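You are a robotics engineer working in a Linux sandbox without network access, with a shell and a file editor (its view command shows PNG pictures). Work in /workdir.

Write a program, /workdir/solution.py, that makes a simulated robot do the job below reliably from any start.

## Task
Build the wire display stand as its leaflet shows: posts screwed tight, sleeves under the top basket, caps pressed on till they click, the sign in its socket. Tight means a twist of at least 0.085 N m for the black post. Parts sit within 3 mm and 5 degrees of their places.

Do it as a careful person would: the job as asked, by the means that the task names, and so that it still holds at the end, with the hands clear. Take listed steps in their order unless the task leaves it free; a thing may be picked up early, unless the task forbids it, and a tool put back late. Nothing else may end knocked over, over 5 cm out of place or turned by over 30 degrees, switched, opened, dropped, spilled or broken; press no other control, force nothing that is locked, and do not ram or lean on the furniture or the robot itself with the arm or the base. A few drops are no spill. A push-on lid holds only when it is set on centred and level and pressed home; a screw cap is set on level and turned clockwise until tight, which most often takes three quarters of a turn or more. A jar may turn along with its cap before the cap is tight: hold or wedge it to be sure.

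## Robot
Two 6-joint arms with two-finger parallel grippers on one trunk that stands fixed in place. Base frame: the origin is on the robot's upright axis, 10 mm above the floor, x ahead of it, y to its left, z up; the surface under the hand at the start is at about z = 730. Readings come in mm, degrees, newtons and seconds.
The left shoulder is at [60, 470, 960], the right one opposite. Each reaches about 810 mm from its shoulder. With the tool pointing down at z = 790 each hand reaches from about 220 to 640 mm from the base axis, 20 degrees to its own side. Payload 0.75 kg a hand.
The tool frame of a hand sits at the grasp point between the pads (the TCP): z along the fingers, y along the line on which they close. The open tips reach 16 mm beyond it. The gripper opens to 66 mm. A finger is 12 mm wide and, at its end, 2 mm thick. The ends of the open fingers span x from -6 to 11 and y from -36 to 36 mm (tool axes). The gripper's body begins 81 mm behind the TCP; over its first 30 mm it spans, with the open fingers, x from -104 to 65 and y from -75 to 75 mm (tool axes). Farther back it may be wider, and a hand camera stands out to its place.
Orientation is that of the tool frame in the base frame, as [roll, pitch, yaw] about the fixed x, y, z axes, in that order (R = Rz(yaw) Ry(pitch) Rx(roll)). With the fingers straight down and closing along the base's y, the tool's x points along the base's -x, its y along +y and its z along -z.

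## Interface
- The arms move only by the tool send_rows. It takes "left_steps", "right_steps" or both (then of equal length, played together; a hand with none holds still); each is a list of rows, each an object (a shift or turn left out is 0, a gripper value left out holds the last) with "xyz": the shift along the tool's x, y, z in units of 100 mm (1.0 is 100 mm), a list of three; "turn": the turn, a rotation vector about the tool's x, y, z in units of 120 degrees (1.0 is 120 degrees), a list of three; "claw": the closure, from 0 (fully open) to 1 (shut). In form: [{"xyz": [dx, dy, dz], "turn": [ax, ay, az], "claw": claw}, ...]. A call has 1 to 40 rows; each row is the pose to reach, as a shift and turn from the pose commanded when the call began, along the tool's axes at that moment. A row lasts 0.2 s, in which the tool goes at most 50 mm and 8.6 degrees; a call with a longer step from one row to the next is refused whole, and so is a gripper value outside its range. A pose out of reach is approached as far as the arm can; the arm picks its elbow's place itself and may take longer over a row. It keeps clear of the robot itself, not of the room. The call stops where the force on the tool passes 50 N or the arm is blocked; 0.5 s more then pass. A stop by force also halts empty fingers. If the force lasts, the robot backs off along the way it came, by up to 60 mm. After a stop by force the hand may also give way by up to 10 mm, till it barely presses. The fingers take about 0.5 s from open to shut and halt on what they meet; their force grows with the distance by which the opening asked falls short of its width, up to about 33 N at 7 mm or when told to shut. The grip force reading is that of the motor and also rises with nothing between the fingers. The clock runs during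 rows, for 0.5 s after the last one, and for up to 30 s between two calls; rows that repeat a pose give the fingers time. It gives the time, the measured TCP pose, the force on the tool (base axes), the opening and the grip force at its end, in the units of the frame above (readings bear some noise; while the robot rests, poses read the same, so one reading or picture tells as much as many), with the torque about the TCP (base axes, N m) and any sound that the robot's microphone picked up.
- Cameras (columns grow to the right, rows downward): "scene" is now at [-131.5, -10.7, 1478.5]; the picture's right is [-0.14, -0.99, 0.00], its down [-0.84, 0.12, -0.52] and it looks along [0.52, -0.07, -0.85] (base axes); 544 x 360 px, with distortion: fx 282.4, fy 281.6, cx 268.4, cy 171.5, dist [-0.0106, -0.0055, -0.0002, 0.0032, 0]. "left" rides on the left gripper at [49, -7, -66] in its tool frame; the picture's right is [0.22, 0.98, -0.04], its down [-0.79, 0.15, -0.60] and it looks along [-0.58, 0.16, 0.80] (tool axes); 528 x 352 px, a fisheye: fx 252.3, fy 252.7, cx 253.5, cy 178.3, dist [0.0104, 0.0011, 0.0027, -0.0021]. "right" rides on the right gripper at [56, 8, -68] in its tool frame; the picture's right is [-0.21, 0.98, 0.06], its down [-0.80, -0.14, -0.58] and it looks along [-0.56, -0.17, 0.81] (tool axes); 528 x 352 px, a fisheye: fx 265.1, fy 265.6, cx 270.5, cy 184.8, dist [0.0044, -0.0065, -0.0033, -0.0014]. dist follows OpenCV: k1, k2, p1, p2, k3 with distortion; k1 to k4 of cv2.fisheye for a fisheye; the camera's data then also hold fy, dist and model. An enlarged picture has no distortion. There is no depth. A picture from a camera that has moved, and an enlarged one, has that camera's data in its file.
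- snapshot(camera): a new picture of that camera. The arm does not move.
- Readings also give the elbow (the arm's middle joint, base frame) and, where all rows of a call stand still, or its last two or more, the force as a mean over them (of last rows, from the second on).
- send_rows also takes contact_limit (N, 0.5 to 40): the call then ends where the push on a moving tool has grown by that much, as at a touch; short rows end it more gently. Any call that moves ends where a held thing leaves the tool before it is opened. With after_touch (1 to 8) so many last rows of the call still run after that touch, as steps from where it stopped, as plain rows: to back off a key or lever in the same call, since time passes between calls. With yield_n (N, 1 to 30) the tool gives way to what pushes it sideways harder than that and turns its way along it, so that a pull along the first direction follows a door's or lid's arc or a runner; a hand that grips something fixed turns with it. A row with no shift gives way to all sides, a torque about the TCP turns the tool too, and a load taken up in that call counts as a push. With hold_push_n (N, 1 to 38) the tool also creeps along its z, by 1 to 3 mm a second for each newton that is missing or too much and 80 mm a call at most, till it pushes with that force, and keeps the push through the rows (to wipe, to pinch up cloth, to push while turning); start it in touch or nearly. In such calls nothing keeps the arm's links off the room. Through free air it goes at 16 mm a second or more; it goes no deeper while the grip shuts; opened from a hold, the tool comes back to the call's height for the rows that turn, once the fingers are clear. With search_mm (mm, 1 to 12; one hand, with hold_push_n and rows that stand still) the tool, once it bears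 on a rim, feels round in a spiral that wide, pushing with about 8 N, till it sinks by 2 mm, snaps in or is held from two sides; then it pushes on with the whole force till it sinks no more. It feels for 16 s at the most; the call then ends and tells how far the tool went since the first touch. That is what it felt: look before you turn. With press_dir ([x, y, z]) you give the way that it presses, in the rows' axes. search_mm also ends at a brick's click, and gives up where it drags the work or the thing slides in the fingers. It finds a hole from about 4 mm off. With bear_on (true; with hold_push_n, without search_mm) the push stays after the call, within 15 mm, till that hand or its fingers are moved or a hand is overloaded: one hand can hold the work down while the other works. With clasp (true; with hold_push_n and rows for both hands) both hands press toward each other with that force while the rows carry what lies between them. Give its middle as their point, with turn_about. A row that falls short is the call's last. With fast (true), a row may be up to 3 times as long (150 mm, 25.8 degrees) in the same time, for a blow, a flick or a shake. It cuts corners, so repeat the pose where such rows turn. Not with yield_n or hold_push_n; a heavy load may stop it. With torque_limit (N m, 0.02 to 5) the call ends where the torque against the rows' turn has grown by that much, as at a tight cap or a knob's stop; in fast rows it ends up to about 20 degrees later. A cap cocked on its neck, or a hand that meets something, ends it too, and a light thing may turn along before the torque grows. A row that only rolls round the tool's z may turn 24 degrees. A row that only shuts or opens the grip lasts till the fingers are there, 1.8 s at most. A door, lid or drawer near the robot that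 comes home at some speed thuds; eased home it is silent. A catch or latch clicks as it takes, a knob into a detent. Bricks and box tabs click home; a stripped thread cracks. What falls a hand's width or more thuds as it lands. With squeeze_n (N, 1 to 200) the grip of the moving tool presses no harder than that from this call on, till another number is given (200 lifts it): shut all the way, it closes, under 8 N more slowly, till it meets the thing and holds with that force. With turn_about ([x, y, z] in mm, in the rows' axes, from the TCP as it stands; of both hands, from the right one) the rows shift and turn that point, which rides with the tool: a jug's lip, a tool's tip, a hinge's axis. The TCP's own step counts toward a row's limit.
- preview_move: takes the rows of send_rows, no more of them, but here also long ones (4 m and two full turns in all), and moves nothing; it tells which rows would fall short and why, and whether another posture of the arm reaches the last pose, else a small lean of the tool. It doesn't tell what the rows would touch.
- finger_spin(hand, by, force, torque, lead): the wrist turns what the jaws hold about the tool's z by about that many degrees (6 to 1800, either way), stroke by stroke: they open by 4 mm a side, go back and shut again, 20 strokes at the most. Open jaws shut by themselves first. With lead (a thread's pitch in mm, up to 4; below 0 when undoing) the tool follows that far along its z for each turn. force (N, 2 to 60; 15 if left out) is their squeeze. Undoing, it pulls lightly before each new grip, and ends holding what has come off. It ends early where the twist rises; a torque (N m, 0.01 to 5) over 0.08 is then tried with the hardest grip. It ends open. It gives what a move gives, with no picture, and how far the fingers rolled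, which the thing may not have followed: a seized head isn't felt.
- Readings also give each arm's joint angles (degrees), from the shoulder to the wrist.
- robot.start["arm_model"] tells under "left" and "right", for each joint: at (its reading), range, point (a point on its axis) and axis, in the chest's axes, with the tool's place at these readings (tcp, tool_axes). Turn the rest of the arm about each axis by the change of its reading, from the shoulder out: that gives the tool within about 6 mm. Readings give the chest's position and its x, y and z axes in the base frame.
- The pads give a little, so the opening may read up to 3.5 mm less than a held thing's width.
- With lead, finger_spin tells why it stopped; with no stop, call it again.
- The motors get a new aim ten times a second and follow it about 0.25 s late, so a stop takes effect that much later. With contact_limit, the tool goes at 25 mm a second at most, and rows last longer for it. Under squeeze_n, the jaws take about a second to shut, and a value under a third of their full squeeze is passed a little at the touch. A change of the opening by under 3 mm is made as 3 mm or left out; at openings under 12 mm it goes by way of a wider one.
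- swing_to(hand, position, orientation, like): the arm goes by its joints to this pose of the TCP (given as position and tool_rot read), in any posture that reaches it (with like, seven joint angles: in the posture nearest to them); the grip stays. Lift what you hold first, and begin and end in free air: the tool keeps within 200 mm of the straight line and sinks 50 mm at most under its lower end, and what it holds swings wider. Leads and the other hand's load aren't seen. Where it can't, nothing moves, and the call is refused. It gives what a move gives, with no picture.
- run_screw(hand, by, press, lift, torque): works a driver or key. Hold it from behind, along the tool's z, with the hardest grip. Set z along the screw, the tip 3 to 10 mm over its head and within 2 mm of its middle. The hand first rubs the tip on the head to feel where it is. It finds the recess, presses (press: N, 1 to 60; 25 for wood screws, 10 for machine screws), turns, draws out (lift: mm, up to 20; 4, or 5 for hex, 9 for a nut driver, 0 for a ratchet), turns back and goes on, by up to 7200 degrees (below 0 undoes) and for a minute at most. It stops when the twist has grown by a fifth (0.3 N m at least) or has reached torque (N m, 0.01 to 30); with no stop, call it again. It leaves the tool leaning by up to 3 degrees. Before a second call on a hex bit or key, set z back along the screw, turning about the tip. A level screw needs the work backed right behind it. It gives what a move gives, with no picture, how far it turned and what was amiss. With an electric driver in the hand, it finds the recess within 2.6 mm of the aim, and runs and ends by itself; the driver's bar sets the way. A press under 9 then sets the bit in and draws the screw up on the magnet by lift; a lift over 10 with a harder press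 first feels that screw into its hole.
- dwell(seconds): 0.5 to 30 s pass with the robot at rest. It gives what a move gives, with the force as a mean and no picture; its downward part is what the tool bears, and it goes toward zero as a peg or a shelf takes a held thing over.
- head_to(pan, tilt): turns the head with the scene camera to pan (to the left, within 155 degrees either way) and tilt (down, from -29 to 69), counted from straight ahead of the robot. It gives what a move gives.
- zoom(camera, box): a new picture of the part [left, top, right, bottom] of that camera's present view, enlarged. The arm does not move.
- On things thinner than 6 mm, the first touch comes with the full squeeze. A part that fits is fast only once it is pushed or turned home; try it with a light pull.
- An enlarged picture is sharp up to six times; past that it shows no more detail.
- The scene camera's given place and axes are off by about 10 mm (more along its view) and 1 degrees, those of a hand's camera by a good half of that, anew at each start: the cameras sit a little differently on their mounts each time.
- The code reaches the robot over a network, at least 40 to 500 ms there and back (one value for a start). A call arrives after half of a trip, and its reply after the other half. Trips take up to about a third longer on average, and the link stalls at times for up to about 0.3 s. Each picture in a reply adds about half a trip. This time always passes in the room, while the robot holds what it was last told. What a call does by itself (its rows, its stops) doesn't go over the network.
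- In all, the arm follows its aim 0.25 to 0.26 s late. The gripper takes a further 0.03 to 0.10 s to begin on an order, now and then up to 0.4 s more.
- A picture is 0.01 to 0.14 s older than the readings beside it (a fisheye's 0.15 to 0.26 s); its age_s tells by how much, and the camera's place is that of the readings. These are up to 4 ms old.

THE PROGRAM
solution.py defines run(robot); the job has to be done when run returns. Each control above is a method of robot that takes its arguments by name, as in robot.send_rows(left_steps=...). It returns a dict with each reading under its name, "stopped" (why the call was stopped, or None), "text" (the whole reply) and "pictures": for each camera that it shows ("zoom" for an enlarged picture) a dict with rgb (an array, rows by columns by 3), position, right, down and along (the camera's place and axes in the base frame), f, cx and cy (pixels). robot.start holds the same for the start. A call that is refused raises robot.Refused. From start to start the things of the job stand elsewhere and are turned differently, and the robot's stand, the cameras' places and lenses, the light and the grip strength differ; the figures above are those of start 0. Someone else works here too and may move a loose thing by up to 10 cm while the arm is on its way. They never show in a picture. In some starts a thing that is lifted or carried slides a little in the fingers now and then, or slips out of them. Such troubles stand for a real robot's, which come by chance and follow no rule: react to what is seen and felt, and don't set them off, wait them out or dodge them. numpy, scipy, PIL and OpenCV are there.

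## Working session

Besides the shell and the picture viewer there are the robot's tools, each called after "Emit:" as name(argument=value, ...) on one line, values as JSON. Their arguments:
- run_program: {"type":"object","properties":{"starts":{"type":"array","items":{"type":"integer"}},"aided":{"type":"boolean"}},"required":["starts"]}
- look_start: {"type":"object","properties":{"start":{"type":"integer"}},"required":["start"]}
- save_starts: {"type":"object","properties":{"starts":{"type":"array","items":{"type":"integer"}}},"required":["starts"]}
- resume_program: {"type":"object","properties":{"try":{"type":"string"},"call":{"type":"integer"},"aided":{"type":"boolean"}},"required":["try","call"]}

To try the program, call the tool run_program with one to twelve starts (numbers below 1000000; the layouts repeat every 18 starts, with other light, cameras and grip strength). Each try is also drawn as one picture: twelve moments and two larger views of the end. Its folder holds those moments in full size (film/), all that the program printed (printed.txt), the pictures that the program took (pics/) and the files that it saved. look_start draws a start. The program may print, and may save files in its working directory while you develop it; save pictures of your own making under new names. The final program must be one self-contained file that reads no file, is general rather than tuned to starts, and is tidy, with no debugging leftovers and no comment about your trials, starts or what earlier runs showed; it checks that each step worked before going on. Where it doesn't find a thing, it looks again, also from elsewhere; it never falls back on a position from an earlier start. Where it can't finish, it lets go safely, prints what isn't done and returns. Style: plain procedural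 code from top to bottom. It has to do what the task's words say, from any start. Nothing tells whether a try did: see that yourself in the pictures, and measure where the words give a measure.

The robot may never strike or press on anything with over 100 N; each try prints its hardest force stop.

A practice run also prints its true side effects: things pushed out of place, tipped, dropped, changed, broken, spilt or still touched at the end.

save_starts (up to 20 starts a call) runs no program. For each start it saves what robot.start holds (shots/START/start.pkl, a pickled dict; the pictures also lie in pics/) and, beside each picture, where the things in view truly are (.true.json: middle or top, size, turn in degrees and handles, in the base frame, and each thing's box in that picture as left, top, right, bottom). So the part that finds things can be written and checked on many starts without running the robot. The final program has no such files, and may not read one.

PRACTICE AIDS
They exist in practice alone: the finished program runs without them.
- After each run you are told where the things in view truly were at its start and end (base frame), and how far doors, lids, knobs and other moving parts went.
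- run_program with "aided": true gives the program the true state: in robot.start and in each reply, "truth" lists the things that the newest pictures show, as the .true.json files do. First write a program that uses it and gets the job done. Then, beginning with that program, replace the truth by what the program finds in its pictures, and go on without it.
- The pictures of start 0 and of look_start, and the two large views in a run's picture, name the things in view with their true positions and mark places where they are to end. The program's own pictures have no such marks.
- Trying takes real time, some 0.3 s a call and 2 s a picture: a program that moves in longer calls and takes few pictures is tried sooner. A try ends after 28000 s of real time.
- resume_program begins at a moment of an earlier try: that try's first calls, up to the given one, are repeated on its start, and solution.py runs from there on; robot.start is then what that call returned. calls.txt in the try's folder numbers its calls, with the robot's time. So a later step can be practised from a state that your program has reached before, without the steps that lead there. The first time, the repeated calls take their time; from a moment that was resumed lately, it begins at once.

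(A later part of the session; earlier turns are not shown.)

```bash
cd /workdir && cat src/vis.py
```

```text
# ---------------------------------------------------------------- pictures

# Cross sections of a finger: z, least and most x, inner and outer y from the pad.
FINGER_SECTIONS = np.array([[16.5, -3.5, 8.5, 0, 2.5], [-5, -10, 14, 0, 11], [-55, -26, 27, 4, 31], [-75, -28, 29, 4, 37]])


def middle_pixel(pic):
    return np.array([pic["cx"], pic["cy"]]) - (0.75 if pic.get("model") == "fisheye" else 0.5)


def project(pic, points):
    """Pixels of points given in the camera's frame."""
    x, y, z = points[..., 0], points[..., 1], points[..., 2]
    if pic.get("model") == "fisheye":
        off = np.maximum(np.hypot(x, y), 1e-9)
        angle = np.minimum(np.arctan2(off, z), 1.45)
        gain = angle * np.polyval(np.append(pic["dist"][::-1], 1.0), angle ** 2) / off
    else:
        gain = 1.0 / np.maximum(z, 0.15 * np.hypot(x, y) + 1e-9)
    return np.stack([pic["f"] * gain * x, pic.get("fy", pic["f"]) * gain * y], -1) + middle_pixel(pic)


def rays(pic, pixels):
    """Unit directions, in the camera's frame, through these pixels."""
    pixels = np.asarray(pixels, float) - middle_pixel(pic)
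    x, y = pixels[..., 0] / pic["f"], pixels[..., 1] / pic.get("fy", pic["f"])
    if pic.get("model") != "fisheye":
        return unit(np.stack([x, y, np.ones_like(x)], -1))
    angle = bent = np.maximum(np.hypot(x, y), 1e-9)
    for _ in range(6):
        angle = bent / np.polyval(np.append(pic["dist"][::-1], 1.0), np.minimum(angle, 1.45) ** 2)
    return np.stack([np.sin(angle) * x / bent, np.sin(angle) * y / bent, np.cos(angle)], -1)


def pixels_of(pic, points):
    return project(pic, apply(inverse(pic["pose"]), points))


def points_at_height(pic, pixels, height):
    ways = rays(pic, pixels) @ pic["pose"][:3, :3].T
    return pic["pose"][:3, 3] + ways * (height - pic["pose"][2, 3]) / np.minimum(ways[..., 2:], -1e-3)


def sample(image, pixels, outside=None):
    """The image's values at these pixels; beyond its border, the given value or else the nearest one."""
    flat = np.asarray(pixels, np.float32).reshape(-1, 2)
    padded = np.zeros((-(-max(len(flat), 1) // 1000) * 1000, 2), np.float32)
    padded[:len(flat)] = flat
    out = cv2.remap(image, padded.reshape(-1, 1000, 2), None, cv2.INTER_LINEAR, borderValue=outside or 0,
                    borderMode=cv2.BORDER_REPLICATE if outside is None else cv2.BORDER_CONSTANT)
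    return out.reshape((-1,) + image.shape[2:])[:len(flat)].reshape(np.shape(pixels)[:-1] + image.shape[2:])


def disc(radius):
    return cv2.getStructuringElement(cv2.MORPH_ELLIPSE, (2 * int(radius) + 1,) * 2)


def hidden_pixels(pic, mount):
    """Mask of the hand's own fingers and of the fisheye's dark corners."""
    mask = np.zeros(pic["rgb"].shape[:2], np.uint8)
    if pic.get("model") == "fisheye":
        mask = cv2.circle(mask + 255, (int(pic["cx"]), int(pic["cy"])), 262, 0, -1)
    for side in (1, -1):
        for first, last in zip(FINGER_SECTIONS, FINGER_SECTIONS[1:]):
            points = [[x, side * (pic["width"] / 2 + y), z] for z, least, most, *ys in np.linspace(first, last, 6)
                      for x in np.linspace(least, most, 4) for y in ys]
            pixels = np.round(project(pic, apply(inverse(mount), points))).astype(np.int32)
            cv2.fillConvexPoly(mask, cv2.convexHull(pixels), 255)
    return cv2.dilate(mask, disc(1 + pic["f"] / 150))


def locate_camera(job, pic):
    arm = job[pic["hand"]]
    pic["tool"] = forward(pic["hand"], pic["q"] + joint_errors(arm["errors"], pic["gravity"], pic["way"]))
    pic["pose"] = pic["tool"] @ arm["mount"]
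    pic["hidden"] = hidden_pixels(pic, arm["mount"])
    for ball in placed_balls(inverse(pic["pose"]), pic["other arm"]):
        if ball[2] > 1.5 * ball[3]:
            pixels = project(pic, ball[:3] + 1.15 * ball[3] * unit(grid(*[(-1, 0, 1)] * 3)))
            cv2.fillConvexPoly(pic["hidden"], cv2.convexHull(np.round(pixels).astype(np.int32)), 255)
    return pic


def take_picture(job, hand, points=None, least=45):
    """A picture from a hand's camera: the whole view, or enlarged round the given points."""
    arm = job[hand]
    rest(job)
    if points is None:
        pic = job["robot"].snapshot(camera=hand)["pictures"][hand]
    else:
        size = np.array(arm["lens"]["rgb"].shape[1::-1])
        pixels = project(arm["lens"], apply(inverse(true_tool(job, hand) @ arm["mount"]), np.reshape(points, (-1, 3))))
        pixels = np.clip(pixels, 0, size)
        half = np.clip(np.ptp(pixels, axis=0).max() / 2 + 12, least, 140)
        middle = np.clip((pixels.min(0) + pixels.max(0)) / 2, half + np.array([30, 0]), size - half - [30, 0])
        pic = job["robot"].zoom(camera=hand, box=[int(v) for v in (*(middle - half), *(middle + half))])["pictures"]["zoom"]
    pic["n"] = job["robot"].n  #dev
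    other = OTHER[hand]
    pic["other arm"] = arm_balls(other, true_joints(job, other), hand_balls(job, other, job[other]["width"]))
    return locate_camera(job, dict(pic, hand=hand, **{key: arm[key] for key in ("q", "way", "gravity", "width")}))


def tints(pic):
    """The picture's colours as shares of the blue table's, which takes out exposure and colour cast."""
    if "tints" not in pic:
        colours = cv2.GaussianBlur(pic["rgb"].astype(np.float32), (0, 0), 0.6) + 2
        some = colours[::4, ::4][pic["hidden"][::4, ::4] == 0]
        blue = some[(some[:, 2] > 1.14 * some[:, 0]) & (some[:, 2] > 0.9 * some[:, 1]) & (some[:, 2] > 62)]
        if len(blue) < 0.03 * len(some):
            blue = np.percentile(some, 85, axis=0, keepdims=True) * [0.45, 0.6, 0.8]
        pic["tints"] = colours / np.percentile(blue, 60, axis=0).astype(np.float32)
    return pic["tints"]


# ---------------------------------------------------------------- fitting shapes made of round rods to pictures

def moved(frame, rods):
    return np.hstack([apply(frame, rods[:, :3]), apply(frame, rods[:, 3:6]), rods[:, 6:]])


def circle_axes(rods):
    axis = unit(rods[:, 3:6] - rods[:, :3])
    across = unit(np.cross(axis, rods[:, :3] + [1e-4, 2e-4, 0.0]))
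    return axis, across, np.cross(axis, across)


def silhouette(pic, shape, frame, fine=1):
    """Mask of the pixels that a shape covers at this pose in the camera's frame."""
    mask = np.zeros(np.array(pic["rgb"].shape[:2]) * fine, np.uint8)
    rods = moved(frame, shape[0])
    pieces = [apply(frame, np.linspace(line[:-1], line[1:], 5).reshape(-1, 3)) for line, _ in shape[1]]
    _, across, toward = circle_axes(rods)
    turn = np.linspace(0, 2 * np.pi, 28, endpoint=False)[:, None]
    for one, ring in zip(rods, across[:, None] * np.cos(turn) + toward[:, None] * np.sin(turn)):
        t = np.linspace(0, 1, 2 + int(length(one[3:6] - one[:3]) / 30))[:, None, None]
        points = one[:3] + t * (one[3:6] - one[:3]) + ring * (one[6] + t * (one[7] - one[6]))
        pieces += list(np.hstack([points[:-1], points[1:]]))
    for points in pieces:
        if points[:, 2].min() > 5:
            pixels = np.round(((project(pic, points) + 0.5) * fine - 0.5) * 8).astype(np.int32)
            cv2.fillConvexPoly(mask, cv2.convexHull(pixels), 255, shift=3)
    return mask


def outline(pic, rods):
    """Points, tangents and outward normals along the contours of rods, as the camera sees them."""
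    axis, across, toward = circle_axes(rods)
    span = length(rods[:, 3:6] - rods[:, :3])
    spacing = 2.5 * length(rods[:, :3] + rods[:, 3:6]) / pic["f"]
    slope = (rods[:, 7] - rods[:, 6]) / span
    level = -np.sum(rods[:, :3] * axis, axis=1)
    lean = (rods[:, 6] + slope * level) / np.maximum(-np.sum(rods[:, :3] * toward, axis=1), 1e-6)
    pieces = []
    counts = np.clip(np.round(span / spacing), 0, 70).astype(int)
    i = np.repeat(np.arange(len(rods)), counts)
    t = np.concatenate([(np.arange(n) + 0.5) / max(n, 1) for n in counts])[:, None]
    s = np.clip(lean[i], -1, 1)[:, None]
    for side in (1.0, -1.0):
        out = side * across[i] * np.sqrt(1 - s ** 2) + toward[i] * s
        points = rods[i, :3] + t * span[i, None] * axis[i] + out * (rods[i, 6:7] + t * (rods[i, 7:8] - rods[i, 6:7]))
        pieces.append((points, unit(axis[i] + out * slope[i, None]), out, np.abs(lean[i]) < 1))
    counts = np.where(rods[:, 6] > 3.0, np.clip(2 * np.pi * rods[:, 6] / spacing, 16, 120), 0).astype(int)
    i = np.repeat(np.arange(len(rods)), counts)
    turn = np.concatenate([2 * np.pi * (np.arange(n) + 0.5) / max(n, 1) for n in counts])[:, None]
    out = across[i] * np.cos(turn) + toward[i] * np.sin(turn)
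    for end, sign in ((0, -1.0), (1, 1.0)):
        points = rods[i, 3 * end:3 * end + 3] + out * rods[i, 6 + end, None]
        face_seen, wall_seen = sign * (level[i] - end * span[i]) > 0, np.sin(turn[:, 0]) > lean[i]
        pieces.append((points, np.cross(axis[i], out), out + sign * axis[i], face_seen != wall_seen))
    points, tangents, outward, real = (np.concatenate(piece) for piece in zip(*pieces))
    normals = unit(np.cross(points, tangents))
    normals *= np.sign(np.sum(normals * outward, axis=1))[:, None]
    return points[real], tangents[real], normals[real]


def contour_pixels(pic, points, tangents, normals):
    """Pixels of contour points, the outward direction there, and the pixels to a millimetre."""
    pixels = project(pic, points)
    along = unit(project(pic, points + 0.1 * tangents) - pixels)
    out = np.stack([-along[:, 1], along[:, 0]], -1)
    gain = np.sum(out * (project(pic, points + 0.1 * normals) - pixels), axis=1) * 10
    return pixels, out * np.sign(gain)[:, None], np.abs(gain)


def visible_outline(pic, shape, frame, hidden):
    """The points of a shape's contour and of its faces' edges that are in view, with tangents and normals."""
    pieces = [np.zeros((3, 0, 3))]
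    if len(shape[0]):
        contour = np.array(outline(pic, moved(frame, shape[0])))
        pixels, out, _ = contour_pixels(pic, *contour)
        own = silhouette(pic, shape, frame, 2)
        pieces.append(contour[:, np.all([sample(own, (pixels + gap * out) * 2 + 0.5) < 100 for gap in (1.5, 3.0)], axis=0)])
    for line, faces in shape[1]:
        line = apply(frame, line)
        for first, last in zip(line, line[1:]):
            if np.sum(faces @ frame[:3, :3].T @ unit(first) < (-0.12 if len(shape[0]) else 0.0)) == 1:
                count = 1 + int(length(project(pic, last) - project(pic, first)) / 5)
                points = first + (last - first) * (np.arange(count)[:, None] + 0.5) / count
                tangents = np.tile(unit(last - first), (count, 1))
                pieces.append(np.array([points, tangents, unit(np.cross(points, tangents))]))
    contour = np.concatenate(pieces, axis=1)
    pixels, out, _ = contour_pixels(pic, *contour)
    keep = (contour[0, :, 2] > 15) & np.all((pixels > 4) & (pixels < np.array(hidden.shape[::-1]) - 5), axis=1)
    return contour[:, keep & (sample(hidden, pixels + 2 * out) < 100) & (sample(hidden, pixels - out) < 100)]


def find_edges(pic, image, points, tangents, normals, reach, contrast=0.03):
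    """For each contour point, the plane through the camera and the nearest edge, and that edge's strength.

    In an image with one channel an edge is a rise outward; with more channels it is any change.
    """
    pixels, out, gain = contour_pixels(pic, points, tangents, normals)
    steps = np.arange(-np.ceil(reach) - 1.5, np.ceil(reach) + 1.6, 0.5)
    profile = sample(image, pixels[:, None] + steps[:, None] * out[:, None])
    rise = (profile[:, 4:] + profile[:, 3:-1] - profile[:, 1:-3] - profile[:, :-4]) / 3
    rise = length(rise) if rise.ndim == 3 else rise
    before, here, after = rise[:, :-2], rise[:, 1:-1], rise[:, 2:]
    peak = (here >= before) & (here > after) & (here > contrast)
    best = np.argmax(peak * np.sqrt(np.abs(here)) * np.exp(-0.5 * (steps[3:-3] / (0.8 * reach)) ** 2), axis=1)
    row = np.arange(len(points))
    a, b, c = before[row, best], here[row, best], after[row, best]
    offset = steps[3:-3][best] + 0.25 * np.clip((a - c) / np.minimum(a - 2 * b + c, -1e-9), -1, 1)
    planes = unit(np.cross(rays(pic, pixels + offset[:, None] * out), tangents))
    planes *= (np.sign(np.sum(planes * normals, axis=1)) * gain)[:, None]
    return planes, peak[row, best] * np.clip(b / (3 * contrast), 0, 1)


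def fit_shape(pic, image, shape, frame, doubt, reaches, hidden=None, start=None):
    """Move a shape from its expected pose (frame, in the camera's) till its contours lie on the image's edges.

    doubt is the covariance of that pose: turns, then shifts, in the shape's own axes. Returns the pose
    found, what the picture alone tells of it (an inverse covariance), and how many points found their edge.
    """
    expected, frame = frame, frame if start is None else start
    trust = np.linalg.inv(doubt)
    blur = max(0.5, pic["f"] / length(frame[:3, 3]) * 0.12)
    for turn, reach in enumerate(reaches):
        if turn in (0, len(reaches) - 2):
            points, tangents, normals = visible_outline(pic, shape, frame, pic["hidden"] if hidden is None else hidden)
            if len(points) < 10:
                return {"pose": expected, "told": np.zeros((6, 6)), "share": 0.0, "count": 0}
            local = apply(inverse(frame), points), tangents @ frame[:3, :3], normals @ frame[:3, :3]
        planes, found = find_edges(pic, image, apply(frame, local[0]), local[1] @ frame[:3, :3].T,
                                   local[2] @ frame[:3, :3].T, max(reach, 3 * blur))
        swell = 0.0
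        for spread in np.maximum(reach * np.array([0.7, 0.4, 0.25]), blur):
            error = np.sum(planes * apply(frame, local[0]), axis=1) + swell
            weight = found / (1 + (error / spread) ** 2) ** 2 / (1 + 4 * spread ** 2)
            turned = planes @ frame[:3, :3]
            slopes = np.hstack([np.radians(np.cross(local[0], turned)), turned, np.ones((len(error), 1))])
            told, pull = slopes.T @ (slopes * weight[:, None]), slopes.T @ (weight * error)
            told[6, 6] += 2.0 / blur ** 2
            change = inverse(expected) @ frame
            pull += np.append(trust @ np.append(vector_of(change[:3, :3]), change[:3, 3]), 2.0 / blur ** 2 * swell)
            step = -np.linalg.solve(told + np.pad(trust, (0, 1)), pull)
            frame = frame @ pose(rot_of(step[:3]), step[3:6])
            swell += step[6]
    good = found * (np.abs(np.sum(planes * apply(frame, local[0]), axis=1) + swell) < 1.6 * blur)
    pic.setdefault("dbg", []).append((project(pic, apply(frame, local[0])), good > 0, swell))  #dev
    pic["close"] = np.mean(found * np.exp(-((np.sum(planes * apply(frame, local[0]), axis=1) + swell) / 0.9) ** 2))  #dev
    return {"pose": frame, "told": told[:6, :6] - np.outer(told[:6, 6], told[6, :6]) / told[6, 6],
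            "share": good.mean(), "count": good.sum()}


def motion_in(frame):
    """The matrix that carries a small turn and shift over into the axes of the given frame."""
    back = frame[:3, :3].T
    return np.block([[back, np.zeros((3, 3))], [back @ np.radians(np.cross(np.eye(3), frame[:3, 3])).T, back]])


def doubt_of(degrees, millimetres, frame=np.eye(4)):
    """Covariance of a thing's pose from turns and shifts of the axes in which it has the given frame."""
    return motion_in(frame) * np.append(np.broadcast_to(degrees, 3), np.broadcast_to(millimetres, 3)) ** 2.0 @ motion_in(frame).T


def redness(pic, points, hidden):
    """The share of these points, in the camera's frame, that show red or pink; those that are hidden count half."""
    pixels = project(pic, points)
    colours = np.log(sample(tints(pic), pixels))
    red = (colours @ [1, -1.5, 0.5] > 0.3) & (colours[..., 0] > -0.3)
    return np.where(sample(hidden, pixels, 255) < 100, red, 0.5).mean(-1)


def search_shape(pic, image, shape, paint, frame, doubt, hidden):
    """Among poses that the doubt allows, the one whose contours lie best on edges and whose paint lies best on red."""
    chance = np.random.default_rng(3)
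    points, _, normals = visible_outline(pic, shape, frame, np.zeros_like(hidden))
    if len(points) < 10:
        return frame
    some = chance.permutation(len(points))[:160]
    gain = pic["f"] / np.median(length(points))
    points, normals = apply(inverse(frame), points[some]), normals[some] @ frame[:3, :3]
    slopes = np.hstack([np.radians(np.cross(points, normals)), normals])
    spread = np.sqrt(np.mean(np.sum(slopes @ doubt * slopes, axis=1)))
    root, best = np.linalg.cholesky(doubt), np.zeros((20, 6))
    for width in 1.2 * 0.5 ** np.arange(max(1, np.log2(spread / 0.12))):
        gap = np.clip(0.35 * width * spread, 1.5 / gain, 2.5 + 1.5 / gain)
        smooth = cv2.GaussianBlur(image, (0, 0), 0.6 * gap * gain)
        draws = np.vstack([best, np.repeat(best, 30, axis=0) + width * chance.normal(size=(600, 6))])
        frames = frame @ pose(rot_of((draws @ root.T)[:, :3]), (draws @ root.T)[:, 3:])
        outer, inner = (project(pic, apply(frames, points + side * gap * normals)) for side in (1, -1))
        rise = sample(smooth, outer) - sample(smooth, inner)
        strength = np.tanh((length(rise) if rise.ndim == 3 else 2 * rise) / 0.6)
        scores = np.where(sample(hidden, inner, 255) < 100, strength, 0.2).mean(-1) - 0.004 * np.sum(draws ** 2, axis=1)
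        if len(paint):
            scores += 0.7 * redness(pic, apply(frames, paint), hidden)
        best = draws[np.argsort(-scores)[:20]]
    return frames[np.argmax(scores)]


def covered_by(job, pic, things):
    """Mask of the pixels that the hand's fingers or these things take up."""
    mask = np.zeros_like(pic["hidden"])
    for thing in things:
        mask |= silhouette(pic, shape_of(job, thing["kind"]), inverse(pic["pose"]) @ thing["pose"])
    return pic["hidden"] | cv2.dilate(mask, disc(2 + pic["f"] / 250))


def measure(job, pic, thing, doubt):
    """Fit a thing to a picture near where it is thought to be, leaving out what stands in front of it.

    The base is fitted together with the black parts that are fast on it.
    """
    def distance(one):
        return length(outer_points(job, one).mean(0) - pic["pose"][:3, 3]) - 100 * (one["state"] == "held")

    rods, lines = shape_of(job, thing["kind"])
    joined = [part for part in things_of(job, "post", "basket") if part["state"] == "fitted" and thing is job["base"]]
    for part in joined:
        rods = np.vstack([rods, moved(inverse(thing["pose"]) @ part["pose"], rods_of(job, part["kind"]))])
    in_front = [other for other in things_of(job, "basket", *WANTED) if not any(other is one for one in joined + [thing])
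                and other["state"] != "lost" and distance(other) < distance(thing) + 150 * (thing["kind"] not in WANTED)]
    hidden = covered_by(job, pic, in_front)
    image = tints(pic) if thing["kind"] in WANTED else tints(pic).max(-1)
    frame = inverse(pic["pose"]) @ thing["pose"]
    paint = np.reshape([points * job["scale"] for points, face in PAINT.get(thing["kind"], [])
                        if frame[:3, :3] @ face @ unit(apply(frame, points.mean(0))) < -0.25], (-1, 3))
    edge_on = thing["kind"] == "sign" and not len(paint)
    if edge_on:
        rods, lines = shape_of(job, "plate")
        hidden &= ~silhouette(pic, shape_of(job, "ridge"), frame) if job[pic["hand"]]["load"] is thing else 255
    start = search_shape(pic, image, (rods, lines), paint, frame, doubt, hidden)
    wires_off = (0, -1, 1) if thing["kind"] not in WANTED and doubt[3, 3] > 16 else (0,)
    fit = max((fit_shape(pic, image, (rods, lines), frame, doubt, (6, 4, 2.5, 1.5, 1.5), hidden,
                         start @ shift([wires * WIRE_PITCH * job["scale"], 0, 0])) for wires in wires_off), key=lambda fit: fit["share"])
    if thing["kind"] == "sign" and not edge_on and redness(pic, apply(fit["pose"], paint), hidden) < 0.5:
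        fit["share"] = 0.0
    return dict(fit, pose=pic["pose"] @ fit["pose"], sure=not edge_on)
```

```bash
cd /workdir && cat src/calib.py src/survey.py; cat exp/main.py mk.py
```

```text
# ---------------------------------------------------------------- looking

CLEAR_SIGHT = unit([-0.37, 0.0, 0.93])      # from the camera, in the tool's axes: past the fingertips
PARKED = np.array([30.0, -30.0, 130.0, 0.0, 55.0, 0.0])


def park(job, hand):
    """Draw an arm back from the table, rolling the hand if its load needs the room."""
    now = true_joints(job, hand)
    if np.abs(now - PARKED)[:5].max() > 8:
        q = PARKED + np.outer(np.arange(-120, 121, 30), np.eye(6)[5])
        room = np.minimum(free_room(job, hand, q, hand_balls(job, hand), obstacles(job)), 60)
        ahead = arm_balls(hand, q, hand_balls(job, hand))[..., 0].max(-1) * bool(job[hand]["load"])
        travel(job, hand, q[np.argmax(room - np.abs(q[:, 5]) / 10 - ahead / 10)])


def viewpoints(job, hand, target, distances, rolls=(0,), margin=22.0, ignore=()):
    """Joint angles from which a hand's camera has the target in clear sight, and the camera's places there."""
    heading, tilt, roll, distance = grid(np.arange(-60, 61, 15), np.arange(-20, 61, 10), rolls, distances).T
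    rots = tool_rot(bearing(hand, target) + heading, tilt, roll)
    cameras = target - distance[:, None] * (rots @ CLEAR_SIGHT)
    q = joints_for(hand, pose(rots, cameras - rots @ job[hand]["mount"][:3, 3]))
    good = np.abs(q[:, 4]) > 12
    q, cameras = q[good], cameras[good]
    good = free_room(job, hand, q, hand_balls(job, hand), obstacles(job)) > margin
    if job["surveyed"]:
        sight = target + unit(cameras - target)[:, None] * np.arange(30.0, min(distances), 8.0)[:, None]
        seen = good & (ball_gaps(np.insert(sight, 3, 0.0, axis=-1), obstacles(job, ignore)).min(-1) > 8)
        good = seen if seen.any() else good
    return q[good], cameras[good]


def variety(job, shape):
    """Extra costs by chance, so that a step that is tried again goes another way."""
    return min(job["attempt"], 2) * job["chance"].uniform(size=shape)


def askance_cost(cameras, things):
    """How much a sign among these things shows only its edge to cameras at these places."""
    return sum(10 * np.maximum(0.6 - np.abs(unit(apply(inverse(thing["pose"]), cameras) - 50 * UP)[:, 1]), 0)
               for thing in things if thing["kind"] == "sign")


def face(job, hand, target, distances=(200, 250, 300, 360, 440), avoid=(), things=()):
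    """Turn a hand's camera on a point, from steeply above if it can, and from elsewhere than the places to avoid."""
    q, cameras = viewpoints(job, hand, target, distances, (-60, 0, 60), ignore=things)
    if not len(q):
        raise Trouble("the %s hand finds no place to look from" % hand)
    cost = length(cameras - target) / 100 - 4 * unit(cameras - target)[:, 2] + length(q - true_joints(job, hand)) / 120
    cost += askance_cost(cameras, things) + variety(job, len(q))
    for place in avoid:
        cost += 4 * np.exp(-length(unit(cameras - target) - unit(place - target)) ** 2 / 0.15)
    travel(job, hand, q[np.argmin(cost)])
    return cameras[np.argmin(cost)]


def search_shelf(pic, rods, frames, hidden, blurs):
    """Among guessed poses (in the camera's frame) and their offspring, the one that lays the rods best on dark lines."""
    chance = np.random.default_rng(1)
    seen = (hidden == 0).astype(np.float32)
    dark = np.clip(0.9 - tints(pic).max(-1), 0, 1) * seen
    for blur in blurs:
        points = points_along(rods[(rods[:, 6] > 1.5) | (blur < 4)], max(12.0, 2.2 * blur))
        sigma = blur * pic["f"] / np.median(length(frames[:, :3, 3]))
        fine, wide = (cv2.GaussianBlur(dark, (0, 0), s) / (cv2.GaussianBlur(seen, (0, 0), s) + 1e-3) for s in (sigma, 3 * sigma))
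        lines = (fine - wide) * seen
        scores = np.concatenate([sample(lines, project(pic, apply(some, points[:, :3])), 0) @ (points[:, 3] * points[:, 4])
                                 for some in np.array_split(frames, 1 + len(frames) // 2000)])
        best = frames[np.argsort(-scores)[:40]]
        parents = np.repeat(best, 30, axis=0)
        noise = chance.normal(size=(len(parents), 7)) * blur
        frames = np.vstack([best, shift(0.5 * noise[:, :3] + 1.5 * noise[:, 3:4] * unit(parents[:, :3, 3]))
                            @ parents @ pose(rot_of(noise[:, 4:] * [0.3, 0.3, 0.35]))])
    return best[0]


def fit_shelf(job, pic, kind, frame, reaches=(5, 3, 2, 1.5, 1.5), hidden=None):
    return fit_shape(pic, tints(pic).max(-1), shape_of(job, kind), frame, doubt_of(5, 20), reaches, hidden)


def shelves_in(job, pic):
    """Search a whole picture for the two wire shelves and tell the base from the basket."""
    x, y, yaw = grid(np.arange(340, 740, 9), np.arange(-330, 330, 9), np.arange(-180, 0, 7.5)).T
    guesses = inverse(pic["pose"]) @ pose(rot_z(yaw), np.stack([x, y, np.full_like(x, job["table"] + 9)], -1))
    hidden, found = cv2.dilate(pic["hidden"], disc(10)), []
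    for _ in range(2):
        frame = search_shelf(pic, rods_of(job, "basket"), guesses, hidden, (7, 6, 5, 4, 3, 2.5, 2, 1.5))
        found.append({"basket": fit_shelf(job, pic, "basket", frame),
                      "base": fit_shelf(job, pic, "base", frame @ shift(-UP * SHELF_HEIGHT * job["scale"]))})
        corners = project(pic, apply(frame, np.vstack([CORNERS * 1.1, CORNERS * 1.1 + 24 * UP])))
        cv2.fillConvexPoly(hidden, cv2.convexHull(corners.astype(np.int32)), 255)
    pairs = [{"base": first["base"], "basket": second["basket"]} for first, second in (found, found[::-1])]
    return max(pairs, key=lambda pair: pair["base"]["share"] + pair["basket"]["share"])


# ---------------------------------------------------------------- finding out how arms and cameras truly stand
#
# The unknowns are, for each arm, 18 joint errors and its camera's turn and shift; then the kit's scale,
# the table's height, and x, y and yaw of the base and of the basket.

ARM_DOUBT = np.array([1.5, 1.5, 1.5, 3, 3, 3, 0.001, 0.1, 0.1, 0.3, 0.3, 0.3] + [0.08] * 6 + [0.6] * 3 + [5.0] * 3)
FIRST_DOUBT = np.concatenate([ARM_DOUBT, ARM_DOUBT, [0.03, 12.0], np.full(6, 200.0)])
FIRST_UNKNOWN = {"left": 0, "right": 24, "scale": 48, "table": 49, "base": 50, "basket": 53}


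def use_unknowns(job, unknowns):
    job.update(unknowns=unknowns, scale=unknowns[FIRST_UNKNOWN["scale"]], table=unknowns[FIRST_UNKNOWN["table"]])
    for hand in HANDS:
        own = unknowns[FIRST_UNKNOWN[hand]:][:24]
        job[hand].update(errors=own[:18], mount=job[hand]["told_mount"] @ pose(rot_of(own[18:21]), own[21:]))
    for kind in ("base", "basket"):
        x, y, yaw = unknowns[FIRST_UNKNOWN[kind]:][:3]
        job[kind]["pose"] = pose(rot_z(yaw), [x, y, job["table"]])


def sighting_slopes(job, hand, kind, q, gravity, way):
    """The camera's pose, and how each unknown turns and shifts a shelf's seen pose against its supposed one."""
    tool, points, axes = chain(hand, q + joint_errors(job[hand]["errors"], gravity, way))
    camera, place = tool @ job[hand]["mount"], job[kind]["pose"][:3, 3]
    by_joint = np.hstack([axes, np.radians(np.cross(axes, place - points))]).T
    own_axes = camera[:3, :3]
    slopes = np.zeros((6, len(FIRST_DOUBT)))
    slopes[:, FIRST_UNKNOWN[hand]:][:, :24] = np.hstack([
        by_joint, by_joint * gravity, by_joint * way,
        np.vstack([own_axes, np.radians(np.cross(own_axes.T, place - camera[:3, 3])).T]),
        np.vstack([np.zeros((3, 3)), own_axes])])
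    slopes[3:, FIRST_UNKNOWN["scale"]] = (place - camera[:3, 3]) / job["scale"]
    slopes[5, FIRST_UNKNOWN["table"]] = -1.0
    slopes[[3, 4, 2], FIRST_UNKNOWN[kind] + np.arange(3)] = -1.0
    return camera, slopes


def solve_unknowns(job, first_guess, sightings):
    """Fit the unknowns to all sightings of the shelves. Returns their covariance."""
    for loose in (100.0, 30.0, 10.0, 5.0, 4.0, 4.0):
        normal = np.diag(FIRST_DOUBT ** -2.0)
        pull = normal @ (job["unknowns"] - first_guess)
        for pic, kind, fit, scale in sightings:
            camera, slopes = sighting_slopes(job, pic["hand"], kind, pic["q"], pic["gravity"], pic["way"])
            seen = camera @ pose(fit["pose"][:3, :3], fit["pose"][:3, 3] * job["scale"] / scale)
            error = np.roll(pose_gap(seen, job[kind]["pose"]), 3)
            to_world = np.kron(np.eye(2), seen[:3, :3])
            doubt = 4 * np.linalg.inv(fit["told"] + 1e-4 * np.eye(6)) + doubt_of(0.08, 0.35)
            weight = to_world @ np.linalg.inv(doubt * (9 if pic.get("model") == "fisheye" else 1)) @ to_world.T
            fit["error"] = error  #dev
            weight /= 1 + error @ weight @ error / loose ** 2
            normal += slopes.T @ weight @ slopes
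            pull += slopes.T @ weight @ error
        use_unknowns(job, job["unknowns"] - np.linalg.solve(normal, pull))
    return np.linalg.inv(normal)


def find_shelves(job):
    """Look over the table till base and basket are both found. Returns those first sightings."""
    places, lead = [], None
    for hand, y in (("left", 40), ("left", -90), ("left", 160), ("right", 0), ("right", 120), ("right", -140)):
        park(job, OTHER[hand])
        places.append(face(job, hand, np.array([520.0, lead or y, job["table"]]), (380, 430, 480), places))
        pic = take_picture(job, hand)
        job["views"].append(pic)
        fits = shelves_in(job, pic)
        note(job, "shelves", [(round(fit["share"], 2), int(fit["count"])) for fit in fits.values()])  #dev
        good = [fit for fit in fits.values() if fit["share"] > 0.62 and fit["count"] > 120]
        lead = (pic["pose"] @ good[0]["pose"])[1, 3] if good else None
        if len(good) == 2:
            for kind, fit in fits.items():
                if yaw_of(pic["pose"] @ fit["pose"]) > 0:
                    fit.update(fit_shelf(job, pic, kind, fit["pose"] @ pose(rot_z(180.0))))
                seen = pic["pose"] @ fit["pose"]
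                job["unknowns"][FIRST_UNKNOWN[kind]:][:3] = seen[0, 3], seen[1, 3], yaw_of(seen)
            use_unknowns(job, job["unknowns"])
            return [(pic, kind, fit, job["scale"]) for kind, fit in fits.items()]
    raise Trouble("the base and the basket are not to be seen")


def calibrate(job):
    """Look at the shelves from the poses that are least well known, till both arms' errors are found."""
    for hand in HANDS:
        swing(job, hand, PARKED)
    sightings = find_shelves(job)
    first_guess = job["unknowns"].copy()
    doubt = solve_unknowns(job, first_guess, sightings)
    chance = job["chance"]
    for hand in HANDS:
        park(job, OTHER[hand])
        good_views = 0
        for view in range(20):
            kind = ("basket", "base")[view % 2]
            options = viewpoints(job, hand, job[kind]["pose"][:3, 3], (250, 290, 340, 390), np.arange(-120, 121, 40),
                                 45.0 if good_views < 4 else 22.0)[0]
            options = chance.permutation(options[np.abs(options[:, 3]) < 70])[:40]
            if not len(options):
                continue
            slopes = np.array([sighting_slopes(job, hand, kind, q, gravity_torques(hand, q), np.sign(q - job[hand]["q"]))[1]
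                               for q in options]) / np.array([0.15] * 3 + [0.5] * 3)[:, None]
            gains = np.linalg.slogdet(np.eye(6) + slopes @ doubt @ np.swapaxes(slopes, 1, 2))[1]
            travel(job, hand, options[np.argmax(gains)])
            job["views"].append(take_picture(job, hand))
            pic = take_picture(job, hand, outer_points(job, job[kind]), 135 if good_views < 3 else 100)
            before = len(sightings)
            for shelf in ("base", "basket"):
                slopes = sighting_slopes(job, hand, shelf, pic["q"], pic["gravity"], pic["way"])[1]
                spread = 2 * slopes @ doubt @ slopes.T + doubt_of(0.3, 1.5)
                noise = chance.multivariate_normal(np.zeros(6), spread, 3000)
                frame = job[shelf]["pose"]
                guesses = inverse(pic["pose"]) @ pose(rot_of(noise[:, :3]) @ frame[:3, :3], frame[:3, 3] + noise[:, 3:])
                blurs = (6, 5, 4, 3, 2, 1.5) if np.trace(spread[3:, 3:]) > 50 else (2.5, 1.5)
                fit = fit_shelf(job, pic, shelf, search_shelf(pic, rods_of(job, shelf), guesses, pic["hidden"], blurs))
                if fit["share"] > 0.7 and fit["count"] > 250:
                    sightings.append((pic, shelf, fit, job["scale"]))
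            doubt = solve_unknowns(job, first_guess, sightings)
            good_views += len(sightings) > before
            if good_views == 10:
                break
        errors = np.array([fit["error"] for pic, _, fit, _ in sightings if pic["hand"] == hand and not pic.get("model")])  #dev
        note(job, "cal", hand, view + 1, len(errors), np.sqrt(np.mean(errors ** 2, 0)), job[hand]["errors"][:6])  #dev
        if good_views < 6:
            raise Trouble("the %s camera does not see the shelves well enough" % hand)


# ---------------------------------------------------------------- finding the parts

CELL = 3.0
PLAN = np.stack(np.meshgrid(np.arange(240, 870, CELL), np.arange(-620, 620, CELL), indexing="ij"), -1)
BLUE, GREY, RED, DARK = range(4)
BOARD_TOP = 4.0
HOLDER_TOP = 33.0


def colour_masks(pic):
    if "masks" not in pic:
        red, green, blue = np.moveaxis(np.log(tints(pic)), -1, 0)
        pic["masks"] = np.uint8(255) * np.stack([(np.abs(red - blue) < 0.13) & (np.abs(green) < 0.5),
                                 (red - blue > 0.16) & (red - blue < 0.58) & (green > -0.45),
                                 (red - 1.5 * green + 0.5 * blue > 0.4) & (red > -0.3), green < -0.8], -1)
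    return pic["masks"]


def plan_view(job, views, height, in_front=(), aslant=False):
    """For each cell of the plan at this height, the share of the views that show each colour there."""
    points = np.insert(PLAN, 2, job["table"] + height, axis=-1).astype(np.float32)
    total, weights = 0.0, 0.0
    for pic in views:
        pixels, sight = pixels_of(pic, points), pic["pose"][:3, 3] - points
        past_side_table = apply(inverse(job["corner"]), points + sight * (160 - height) / sight[..., 2:])[..., 1] > -20
        weight = (sample(covered_by(job, pic, in_front), pixels, 255) == 0) * past_side_table * (300 / length(sight)) ** 2
        weight *= 2 * unit(sight)[..., 0] ** 2 if aslant else 1
        total, weights = total + sample(colour_masks(pic), pixels) * weight[..., None], weights + weight
    return (total / 255 / (weights[..., None] + 0.2)).astype(np.float32)


def on_plan(layer, points):
    return sample(layer.astype(np.float32), (points[..., 1::-1] - PLAN[0, 0, ::-1]) / CELL, 0)


def blurred(layer, radius):
    kernel = disc(radius / CELL).astype(np.float32)
    return cv2.filter2D(layer.astype(np.float32), -1, kernel / kernel.sum())


def patches(mask):
    labels, count = ndimage.label(mask)
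    return sorted((labels == label + 1 for label in range(count)), key=np.sum, reverse=True)


def peaks(score, least, apart):
    """The places where a score is highest, best first."""
    found, score = [], score * (PLAN[..., 0] < 790)
    while score.max() > least and len(found) < 8:
        gaps = length(PLAN - PLAN[np.unravel_index(score.argmax(), score.shape)])
        weight = np.maximum(score - 0.7 * score.max(), 0) * (gaps < 10)
        found.append(np.tensordot(weight, PLAN, 2) / weight.sum())
        PEAKS.append(round(float(score.max()), 2))  #dev
        score = score * (gaps > apart)
    return found
PEAKS = []  #dev


def map_table(job, views):
    """Find the blue top, and its corner at the front on the right."""
    blue = ndimage.binary_opening(plan_view(job, views, 0)[..., BLUE] > 0.4)
    cells = PLAN[blue & patches(ndimage.binary_dilation(blue, iterations=2))[0]]
    hull = cv2.convexHull(cells.astype(np.float32))[:, 0]
    turns = rot_z(np.arange(-10, 10.1, 0.25))[:, :2, :2]
    turn = turns[np.argmax(((hull - cells.mean(0)) @ turns).min(1) @ [2, 1])]
    job["corner"] = pose(rot_z(yaw_of(turn)), np.append(turn @ (hull @ turn).min(0), 0))


def inland(job):
    """How far each cell of the plan lies from the table's front and right edges."""
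    return ((PLAN - job["corner"][:2, 3]) @ job["corner"][:2, :2]).min(-1)


def find_bars(job, layer, half, beside, least):
    """Frames on the table whose x axes run along narrow bars in a layer, with nothing at the given distances beside them."""
    cells, yaws = PLAN[layer > max(1.5 * least, np.sort(layer, axis=None)[-700])], np.arange(-180, 0, 3.0)
    if not len(cells):
        return []
    frames = pose(rot_z(yaws), np.insert(cells, 2, job["table"], axis=1)[:, None])
    along, *aside = (on_plan(layer, apply(frames, grid(np.linspace(-half, half, 16), ys, (0,)) * job["scale"])).mean(-1)
                     for ys in ((-1.5, 1.5), -np.array(beside), beside))
    score = along - 1.5 * np.maximum(*aside)
    found = []
    while score.max() > least and len(found) < 5:
        PEAKS.append(round(float(score.max()), 2))  #dev
        found.append(frames[np.unravel_index(score.argmax(), score.shape)])
        score[length(cells - found[-1][:2, 3]) < 70] = 0
    return found


def find_signs(job, views):
    band = plan_view(job, views, BOARD_TOP + (BAND_FOOT + SIGN_TOP) / 2 * job["scale"], aslant=True)[..., RED]
    large = ndimage.binary_opening(plan_view(job, views, 10)[..., RED] > 0.3, disc(15 / CELL))
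    band *= (inland(job) > -30) & (blurred(large, 60) < 0.01)
    return [shift(BOARD_TOP * UP) @ frame for frame in find_bars(job, band, 45, (14, 22), 0.1)]


def find_lying_posts(job, views):
    dark = blurred(plan_view(job, views, 10)[..., DARK], 4) * (inland(job) > 0)
    return [frame @ pose(rot_y(89.0), np.array([-POST_LENGTH / 2, 0, 8]) * job["scale"]) for frame in find_bars(job, dark, 72, (17, 24), 0.15)]


def find_posts(job, views):
    dark = [plan_view(job, views, BOARD_TOP + height * job["scale"])[..., DARK] for height in (RING_TOP, POST_LENGTH - 5)]
    score = blurred(np.minimum(*dark), 4) - 0.7 * blurred(dark[1], 24) - blurred(plan_view(job, views, HOLDER_TOP)[..., BLUE], 18)
    return [shift([*place, job["table"] + BOARD_TOP]) for place in peaks(score * (inland(job) > 15), 0.25, 35)]


def find_small_parts(job, views, kind):
    colour, height = {"cap": (RED, 10), "sleeve": (GREY, 11)}[kind]
    layer = plan_view(job, views, height, in_state(things_of(job, "sign"), "loose"))
    blob = blurred(layer[..., colour], 10)
    ring = on_plan(blurred(layer[..., colour], 5), PLAN + circle(27, 0)[:24, None, None, :2])
    surround = 1.5 * ndimage.grey_opening(blob, footprint=disc(24 / CELL)) + np.minimum(ring[:12], ring[12:]).max(0) + ring.mean(0)
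    score = blob - surround / 2 - blurred(layer[..., BLUE], 7)
    return [shift([*place, job["table"] + BOARD_TOP / 2]) for place in peaks(score * (inland(job) > -8), 0.22, 24)]


def likeness(job, views, thing):
    """How well a supposed thing's outline shows in the nearest pictures, and where they put it."""
    middle = outer_points(job, thing).mean(0)
    views = sorted(views, key=lambda pic: length(pic["pose"][:3, 3] - middle) + 4.0 * sample(pic["hidden"], pixels_of(pic, middle), 255))
    fits = [measure(job, pic, thing, doubt_of(2, (3, 3, 1.5))) for pic in views[:5]]
    shares = np.array([fit["share"] * (fit["count"] > 8) for fit in fits])
    best = np.argsort(shares)[-3:]
    return shares[best].mean(), pose(thing["pose"][:3, :3], np.median([fits[i]["pose"][:3, 3] for i in best], axis=0))


def find_kind(job, views, kind, known, ruled_out):
    """Poses of the things of one kind that the views show, the surest first."""
    if kind in ("sleeve", "cap"):
        frames = find_small_parts(job, views, kind)
    else:
        frames = {"sign": find_signs, "post": find_posts}[kind](job, views)
    if kind == "post" and job["begun"]:
        frames += find_lying_posts(job, views)
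    checked = [likeness(job, views, {"kind": kind, "pose": frame, "state": "loose"}) for frame in known + frames]
    note(job, "found", kind, PEAKS, np.array([one[0] for one in checked]))  #dev
    PEAKS.clear()  #dev
    found = list(ruled_out)
    for rank in sorted(range(len(checked)), key=lambda rank: 0.03 * max(rank - len(known), -2) - checked[rank][0]):
        share, frame = checked[rank]
        if share > (0.15 if job["begun"] else 0.3) and all(length(frame[:2, 3] - other[:2, 3]) > 18 for other in found):
            found.append(frame)
    return found[len(ruled_out):]


def map_fixtures(job, views):
    """Make obstacles of all else on the table: the posts' holder, the board with the sign's blocks, the leaflet.

    Once the work has begun, the known ones are only followed to where they may have been pushed.
    """
    taken = (plan_view(job, views, 0)[..., BLUE] < 0.08) & (inland(job) > 0)
    seen = []
    for patch in patches(ndimage.binary_opening(taken, disc(20 / CELL))):
        centre, size, yaw = cv2.minAreaRect(PLAN[patch].astype(np.float32))
        frame = pose(rot_z(yaw + 90 * (size[0] > size[1])), [*centre, job["table"]])
        riders = {thing["kind"]: thing for thing in in_state(job["things"], "loose") if on_plan(patch, thing["pose"][:3, 3]) > 0.5}
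        top = HOLDER_TOP if "post" in riders else BOARD_TOP if "sign" in riders else 120 if centre[0] > 720 else 70
        seen.append({"pose": frame, "state": "loose", "boxes": [(np.eye(4), np.sort(size) / 2 + CELL * (top != HOLDER_TOP), top)]})
        if top == BOARD_TOP and not job["begun"]:
            job["board"] = seen[-1]
            job["board"]["boxes"].append((inverse(frame) @ riders["sign"]["pose"], (32, 11), 17))
    if not job["begun"]:
        job["fixtures"] = seen
    for fixture in job["fixtures"]:
        for other in seen:
            gap = pose_gap(other["pose"], fixture["pose"])
            if 8 < length(gap[:2]) + abs(wrap(gap[5], 180)) < 140 and np.abs(other["boxes"][0][1] - fixture["boxes"][0][1]).max() < 11:
                fixture["pose"] = shift(gap[:3]) @ fixture["pose"] @ pose(rot_z(wrap(gap[5], 180)))
                note(job, "fixture moved", fixture["boxes"][0][1:], gap)  #dev


def look_over(job, places, cameras):
    """Take a whole picture of each place on the table, with the nearer hand and from a new side."""
    views = []
    for hand in ("right", "left"):
        park(job, OTHER[hand])
        set_grip(job, hand, FULL_OPENING)
        for place in places:
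            if (place[1] > job["middle"]) == (hand == "left"):
                cameras.append(face(job, hand, np.append(place, job["table"]), avoid=cameras[len(views)::len(places)]))
                views.append(take_picture(job, hand))
    return views


def places_to_see(job):
    edge, middle = job["corner"][1, 3], job["middle"]
    return np.vstack([grid((350, 520, 680), (edge + 60, edge + 200)), grid((420, 600), (middle + 150, middle + 260))])


def read_views(job, views, ruled_out):
    """Give the loose and the lost parts the places at which the views show them."""
    for kind in WANTED:
        parts = in_state(things_of(job, kind), "loose", "lost")
        known = [part["pose"] for part in in_state(parts, "loose")]
        built_in = [part["pose"] for part in in_state(things_of(job, kind), "placed", "seated", "fitted")]
        for part in parts:
            part["state"] = "lost"
        for part, frame in zip(parts, find_kind(job, views, kind, known, built_in + ruled_out.get(kind, [])) if parts else ()):
            part.update(pose=frame, state="loose", doubt=doubt_of(0.3, 1.0))
    map_fixtures(job, views)


def survey(job):
    """Find all the parts, and the side of the basket on which its socket sits."""
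    job["middle"] = job["base"]["pose"][1, 3]
    views, cameras = [locate_camera(job, pic) for pic in job["views"]], []
    map_table(job, views)
    places = places_to_see(job)
    for _ in range(3):
        views += look_over(job, places, cameras)
        map_table(job, views)
        read_views(job, views, {})
        if not in_state(job["things"], "lost") and any(fixture is job.get("board") for fixture in job["fixtures"]):
            break
    else:
        raise Trouble("not all the parts are to be seen")
    sides = job["basket"]["pose"] @ pose(rot_z(np.array([0.0, 180.0])))
    dark = blurred(plan_view(job, views, 20)[..., DARK], 4)
    darkness = on_plan(dark, apply(sides, (SOCKET + grid((-8, 0, 8), (2,), (0,))) * job["scale"])).mean(-1)
    note(job, "socket", darkness)  #dev
    job["basket"]["pose"] = sides[np.argmax(darkness)]
    job.update(surveyed=True, begun=True, views=[])


NAMES = ["cal", "survey", "place", "park", "uncover", "base", "layout"] + ["%s%d" % d for _, _, d in STEPS[7:]]
def trace(job):
    import sys
    note(job, "TROUBLE", " > ".join(f.name for f in traceback.extract_tb(sys.exc_info()[2])[1:]), traceback.format_exc().splitlines()[-1][:200])
    job["troubles"] = job.get("troubles", 0) + 1
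    if job["troubles"] > 7: raise RuntimeError("too many troubles")
def leaflet(job):
    target = np.array([770.0, job["base"]["pose"][1, 3], job["table"] + 150]); park(job, "right")
    q, cams = viewpoints(job, "left", target, (330, 380, 430), (-30, 0, 30))
    travel(job, "left", q[np.argmin(unit(cams - target)[:, 0] + length(cams - target) / 2000)])
    note(job, "leaflet", take_picture(job, "left", around(shift(target), 10, 230, 140))["n"])
def run(robot):
    first = 0
    if RESUME:
        key = min(RESUME, key=lambda k: abs(k[0] - robot.start["t"]) + np.abs(np.array(k[1:]) - (list(robot.start["left_position"]) + list(robot.start["right_position"]))).sum())
        name, blob = RESUME[key]
        job = thaw(robot, base64.b64decode(blob)); note_readings(job, robot.start); job["troubles"] = 0
        first = NAMES.index(name.split("-")[-1]) + ("-" not in name)
    else:
        job = new_job(robot)
        if carry_out(job, STEPS[:2]): return
        succeeds(job, leaflet); first = 2
    if LAST == 'x': return experiment(job)
    undone = carry_out(job, STEPS[first:NAMES.index(LAST) + 1])
    succeeds(job, draw_back)
    print("undone: " + undone[0][0] if undone else "DONE", job["unsure"])
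"""mk.py LAST [run:mark ...]  -> builds solution.py (dev) and prints the resume arguments"""
import sys,pickle,base64,subprocess,re
last=sys.argv[1]; R={}
for a in sys.argv[2:]:
    run,m=a.split(':'); n,blob=pickle.load(open(f'runs/{run}/extra.pkl','rb'))['marks'][m]
    log=pickle.load(open(f'runs/{run}/log.pkl','rb')); r=[x[3] for x in log if x[0]<=n and 'left_position' in x[3]][-1]
    total=max(int(l.split()[0].rstrip('.:')) for l in open(f'runs/{run}/calls.txt') if re.match(r'\s*\d+',l))
    import zlib; j=pickle.loads(zlib.decompress(blob)); j.pop('inland',0); blob=zlib.compress(pickle.dumps(j))
    R[(r['t'],*r['left_position'],*r['right_position'])]=(m,base64.b64encode(blob).decode())
    print(run,'call',total-sum(x[0]>n and 'refused' not in x[3] for x in log))
open('tmp/cfg.py','w').write('\nLAST = %r\nRESUME = %r\n'%(last,R))
subprocess.run(['./build.sh','tmp/cfg.py','exp/main.py']+['exp/x.py']*(last=='x'))
```

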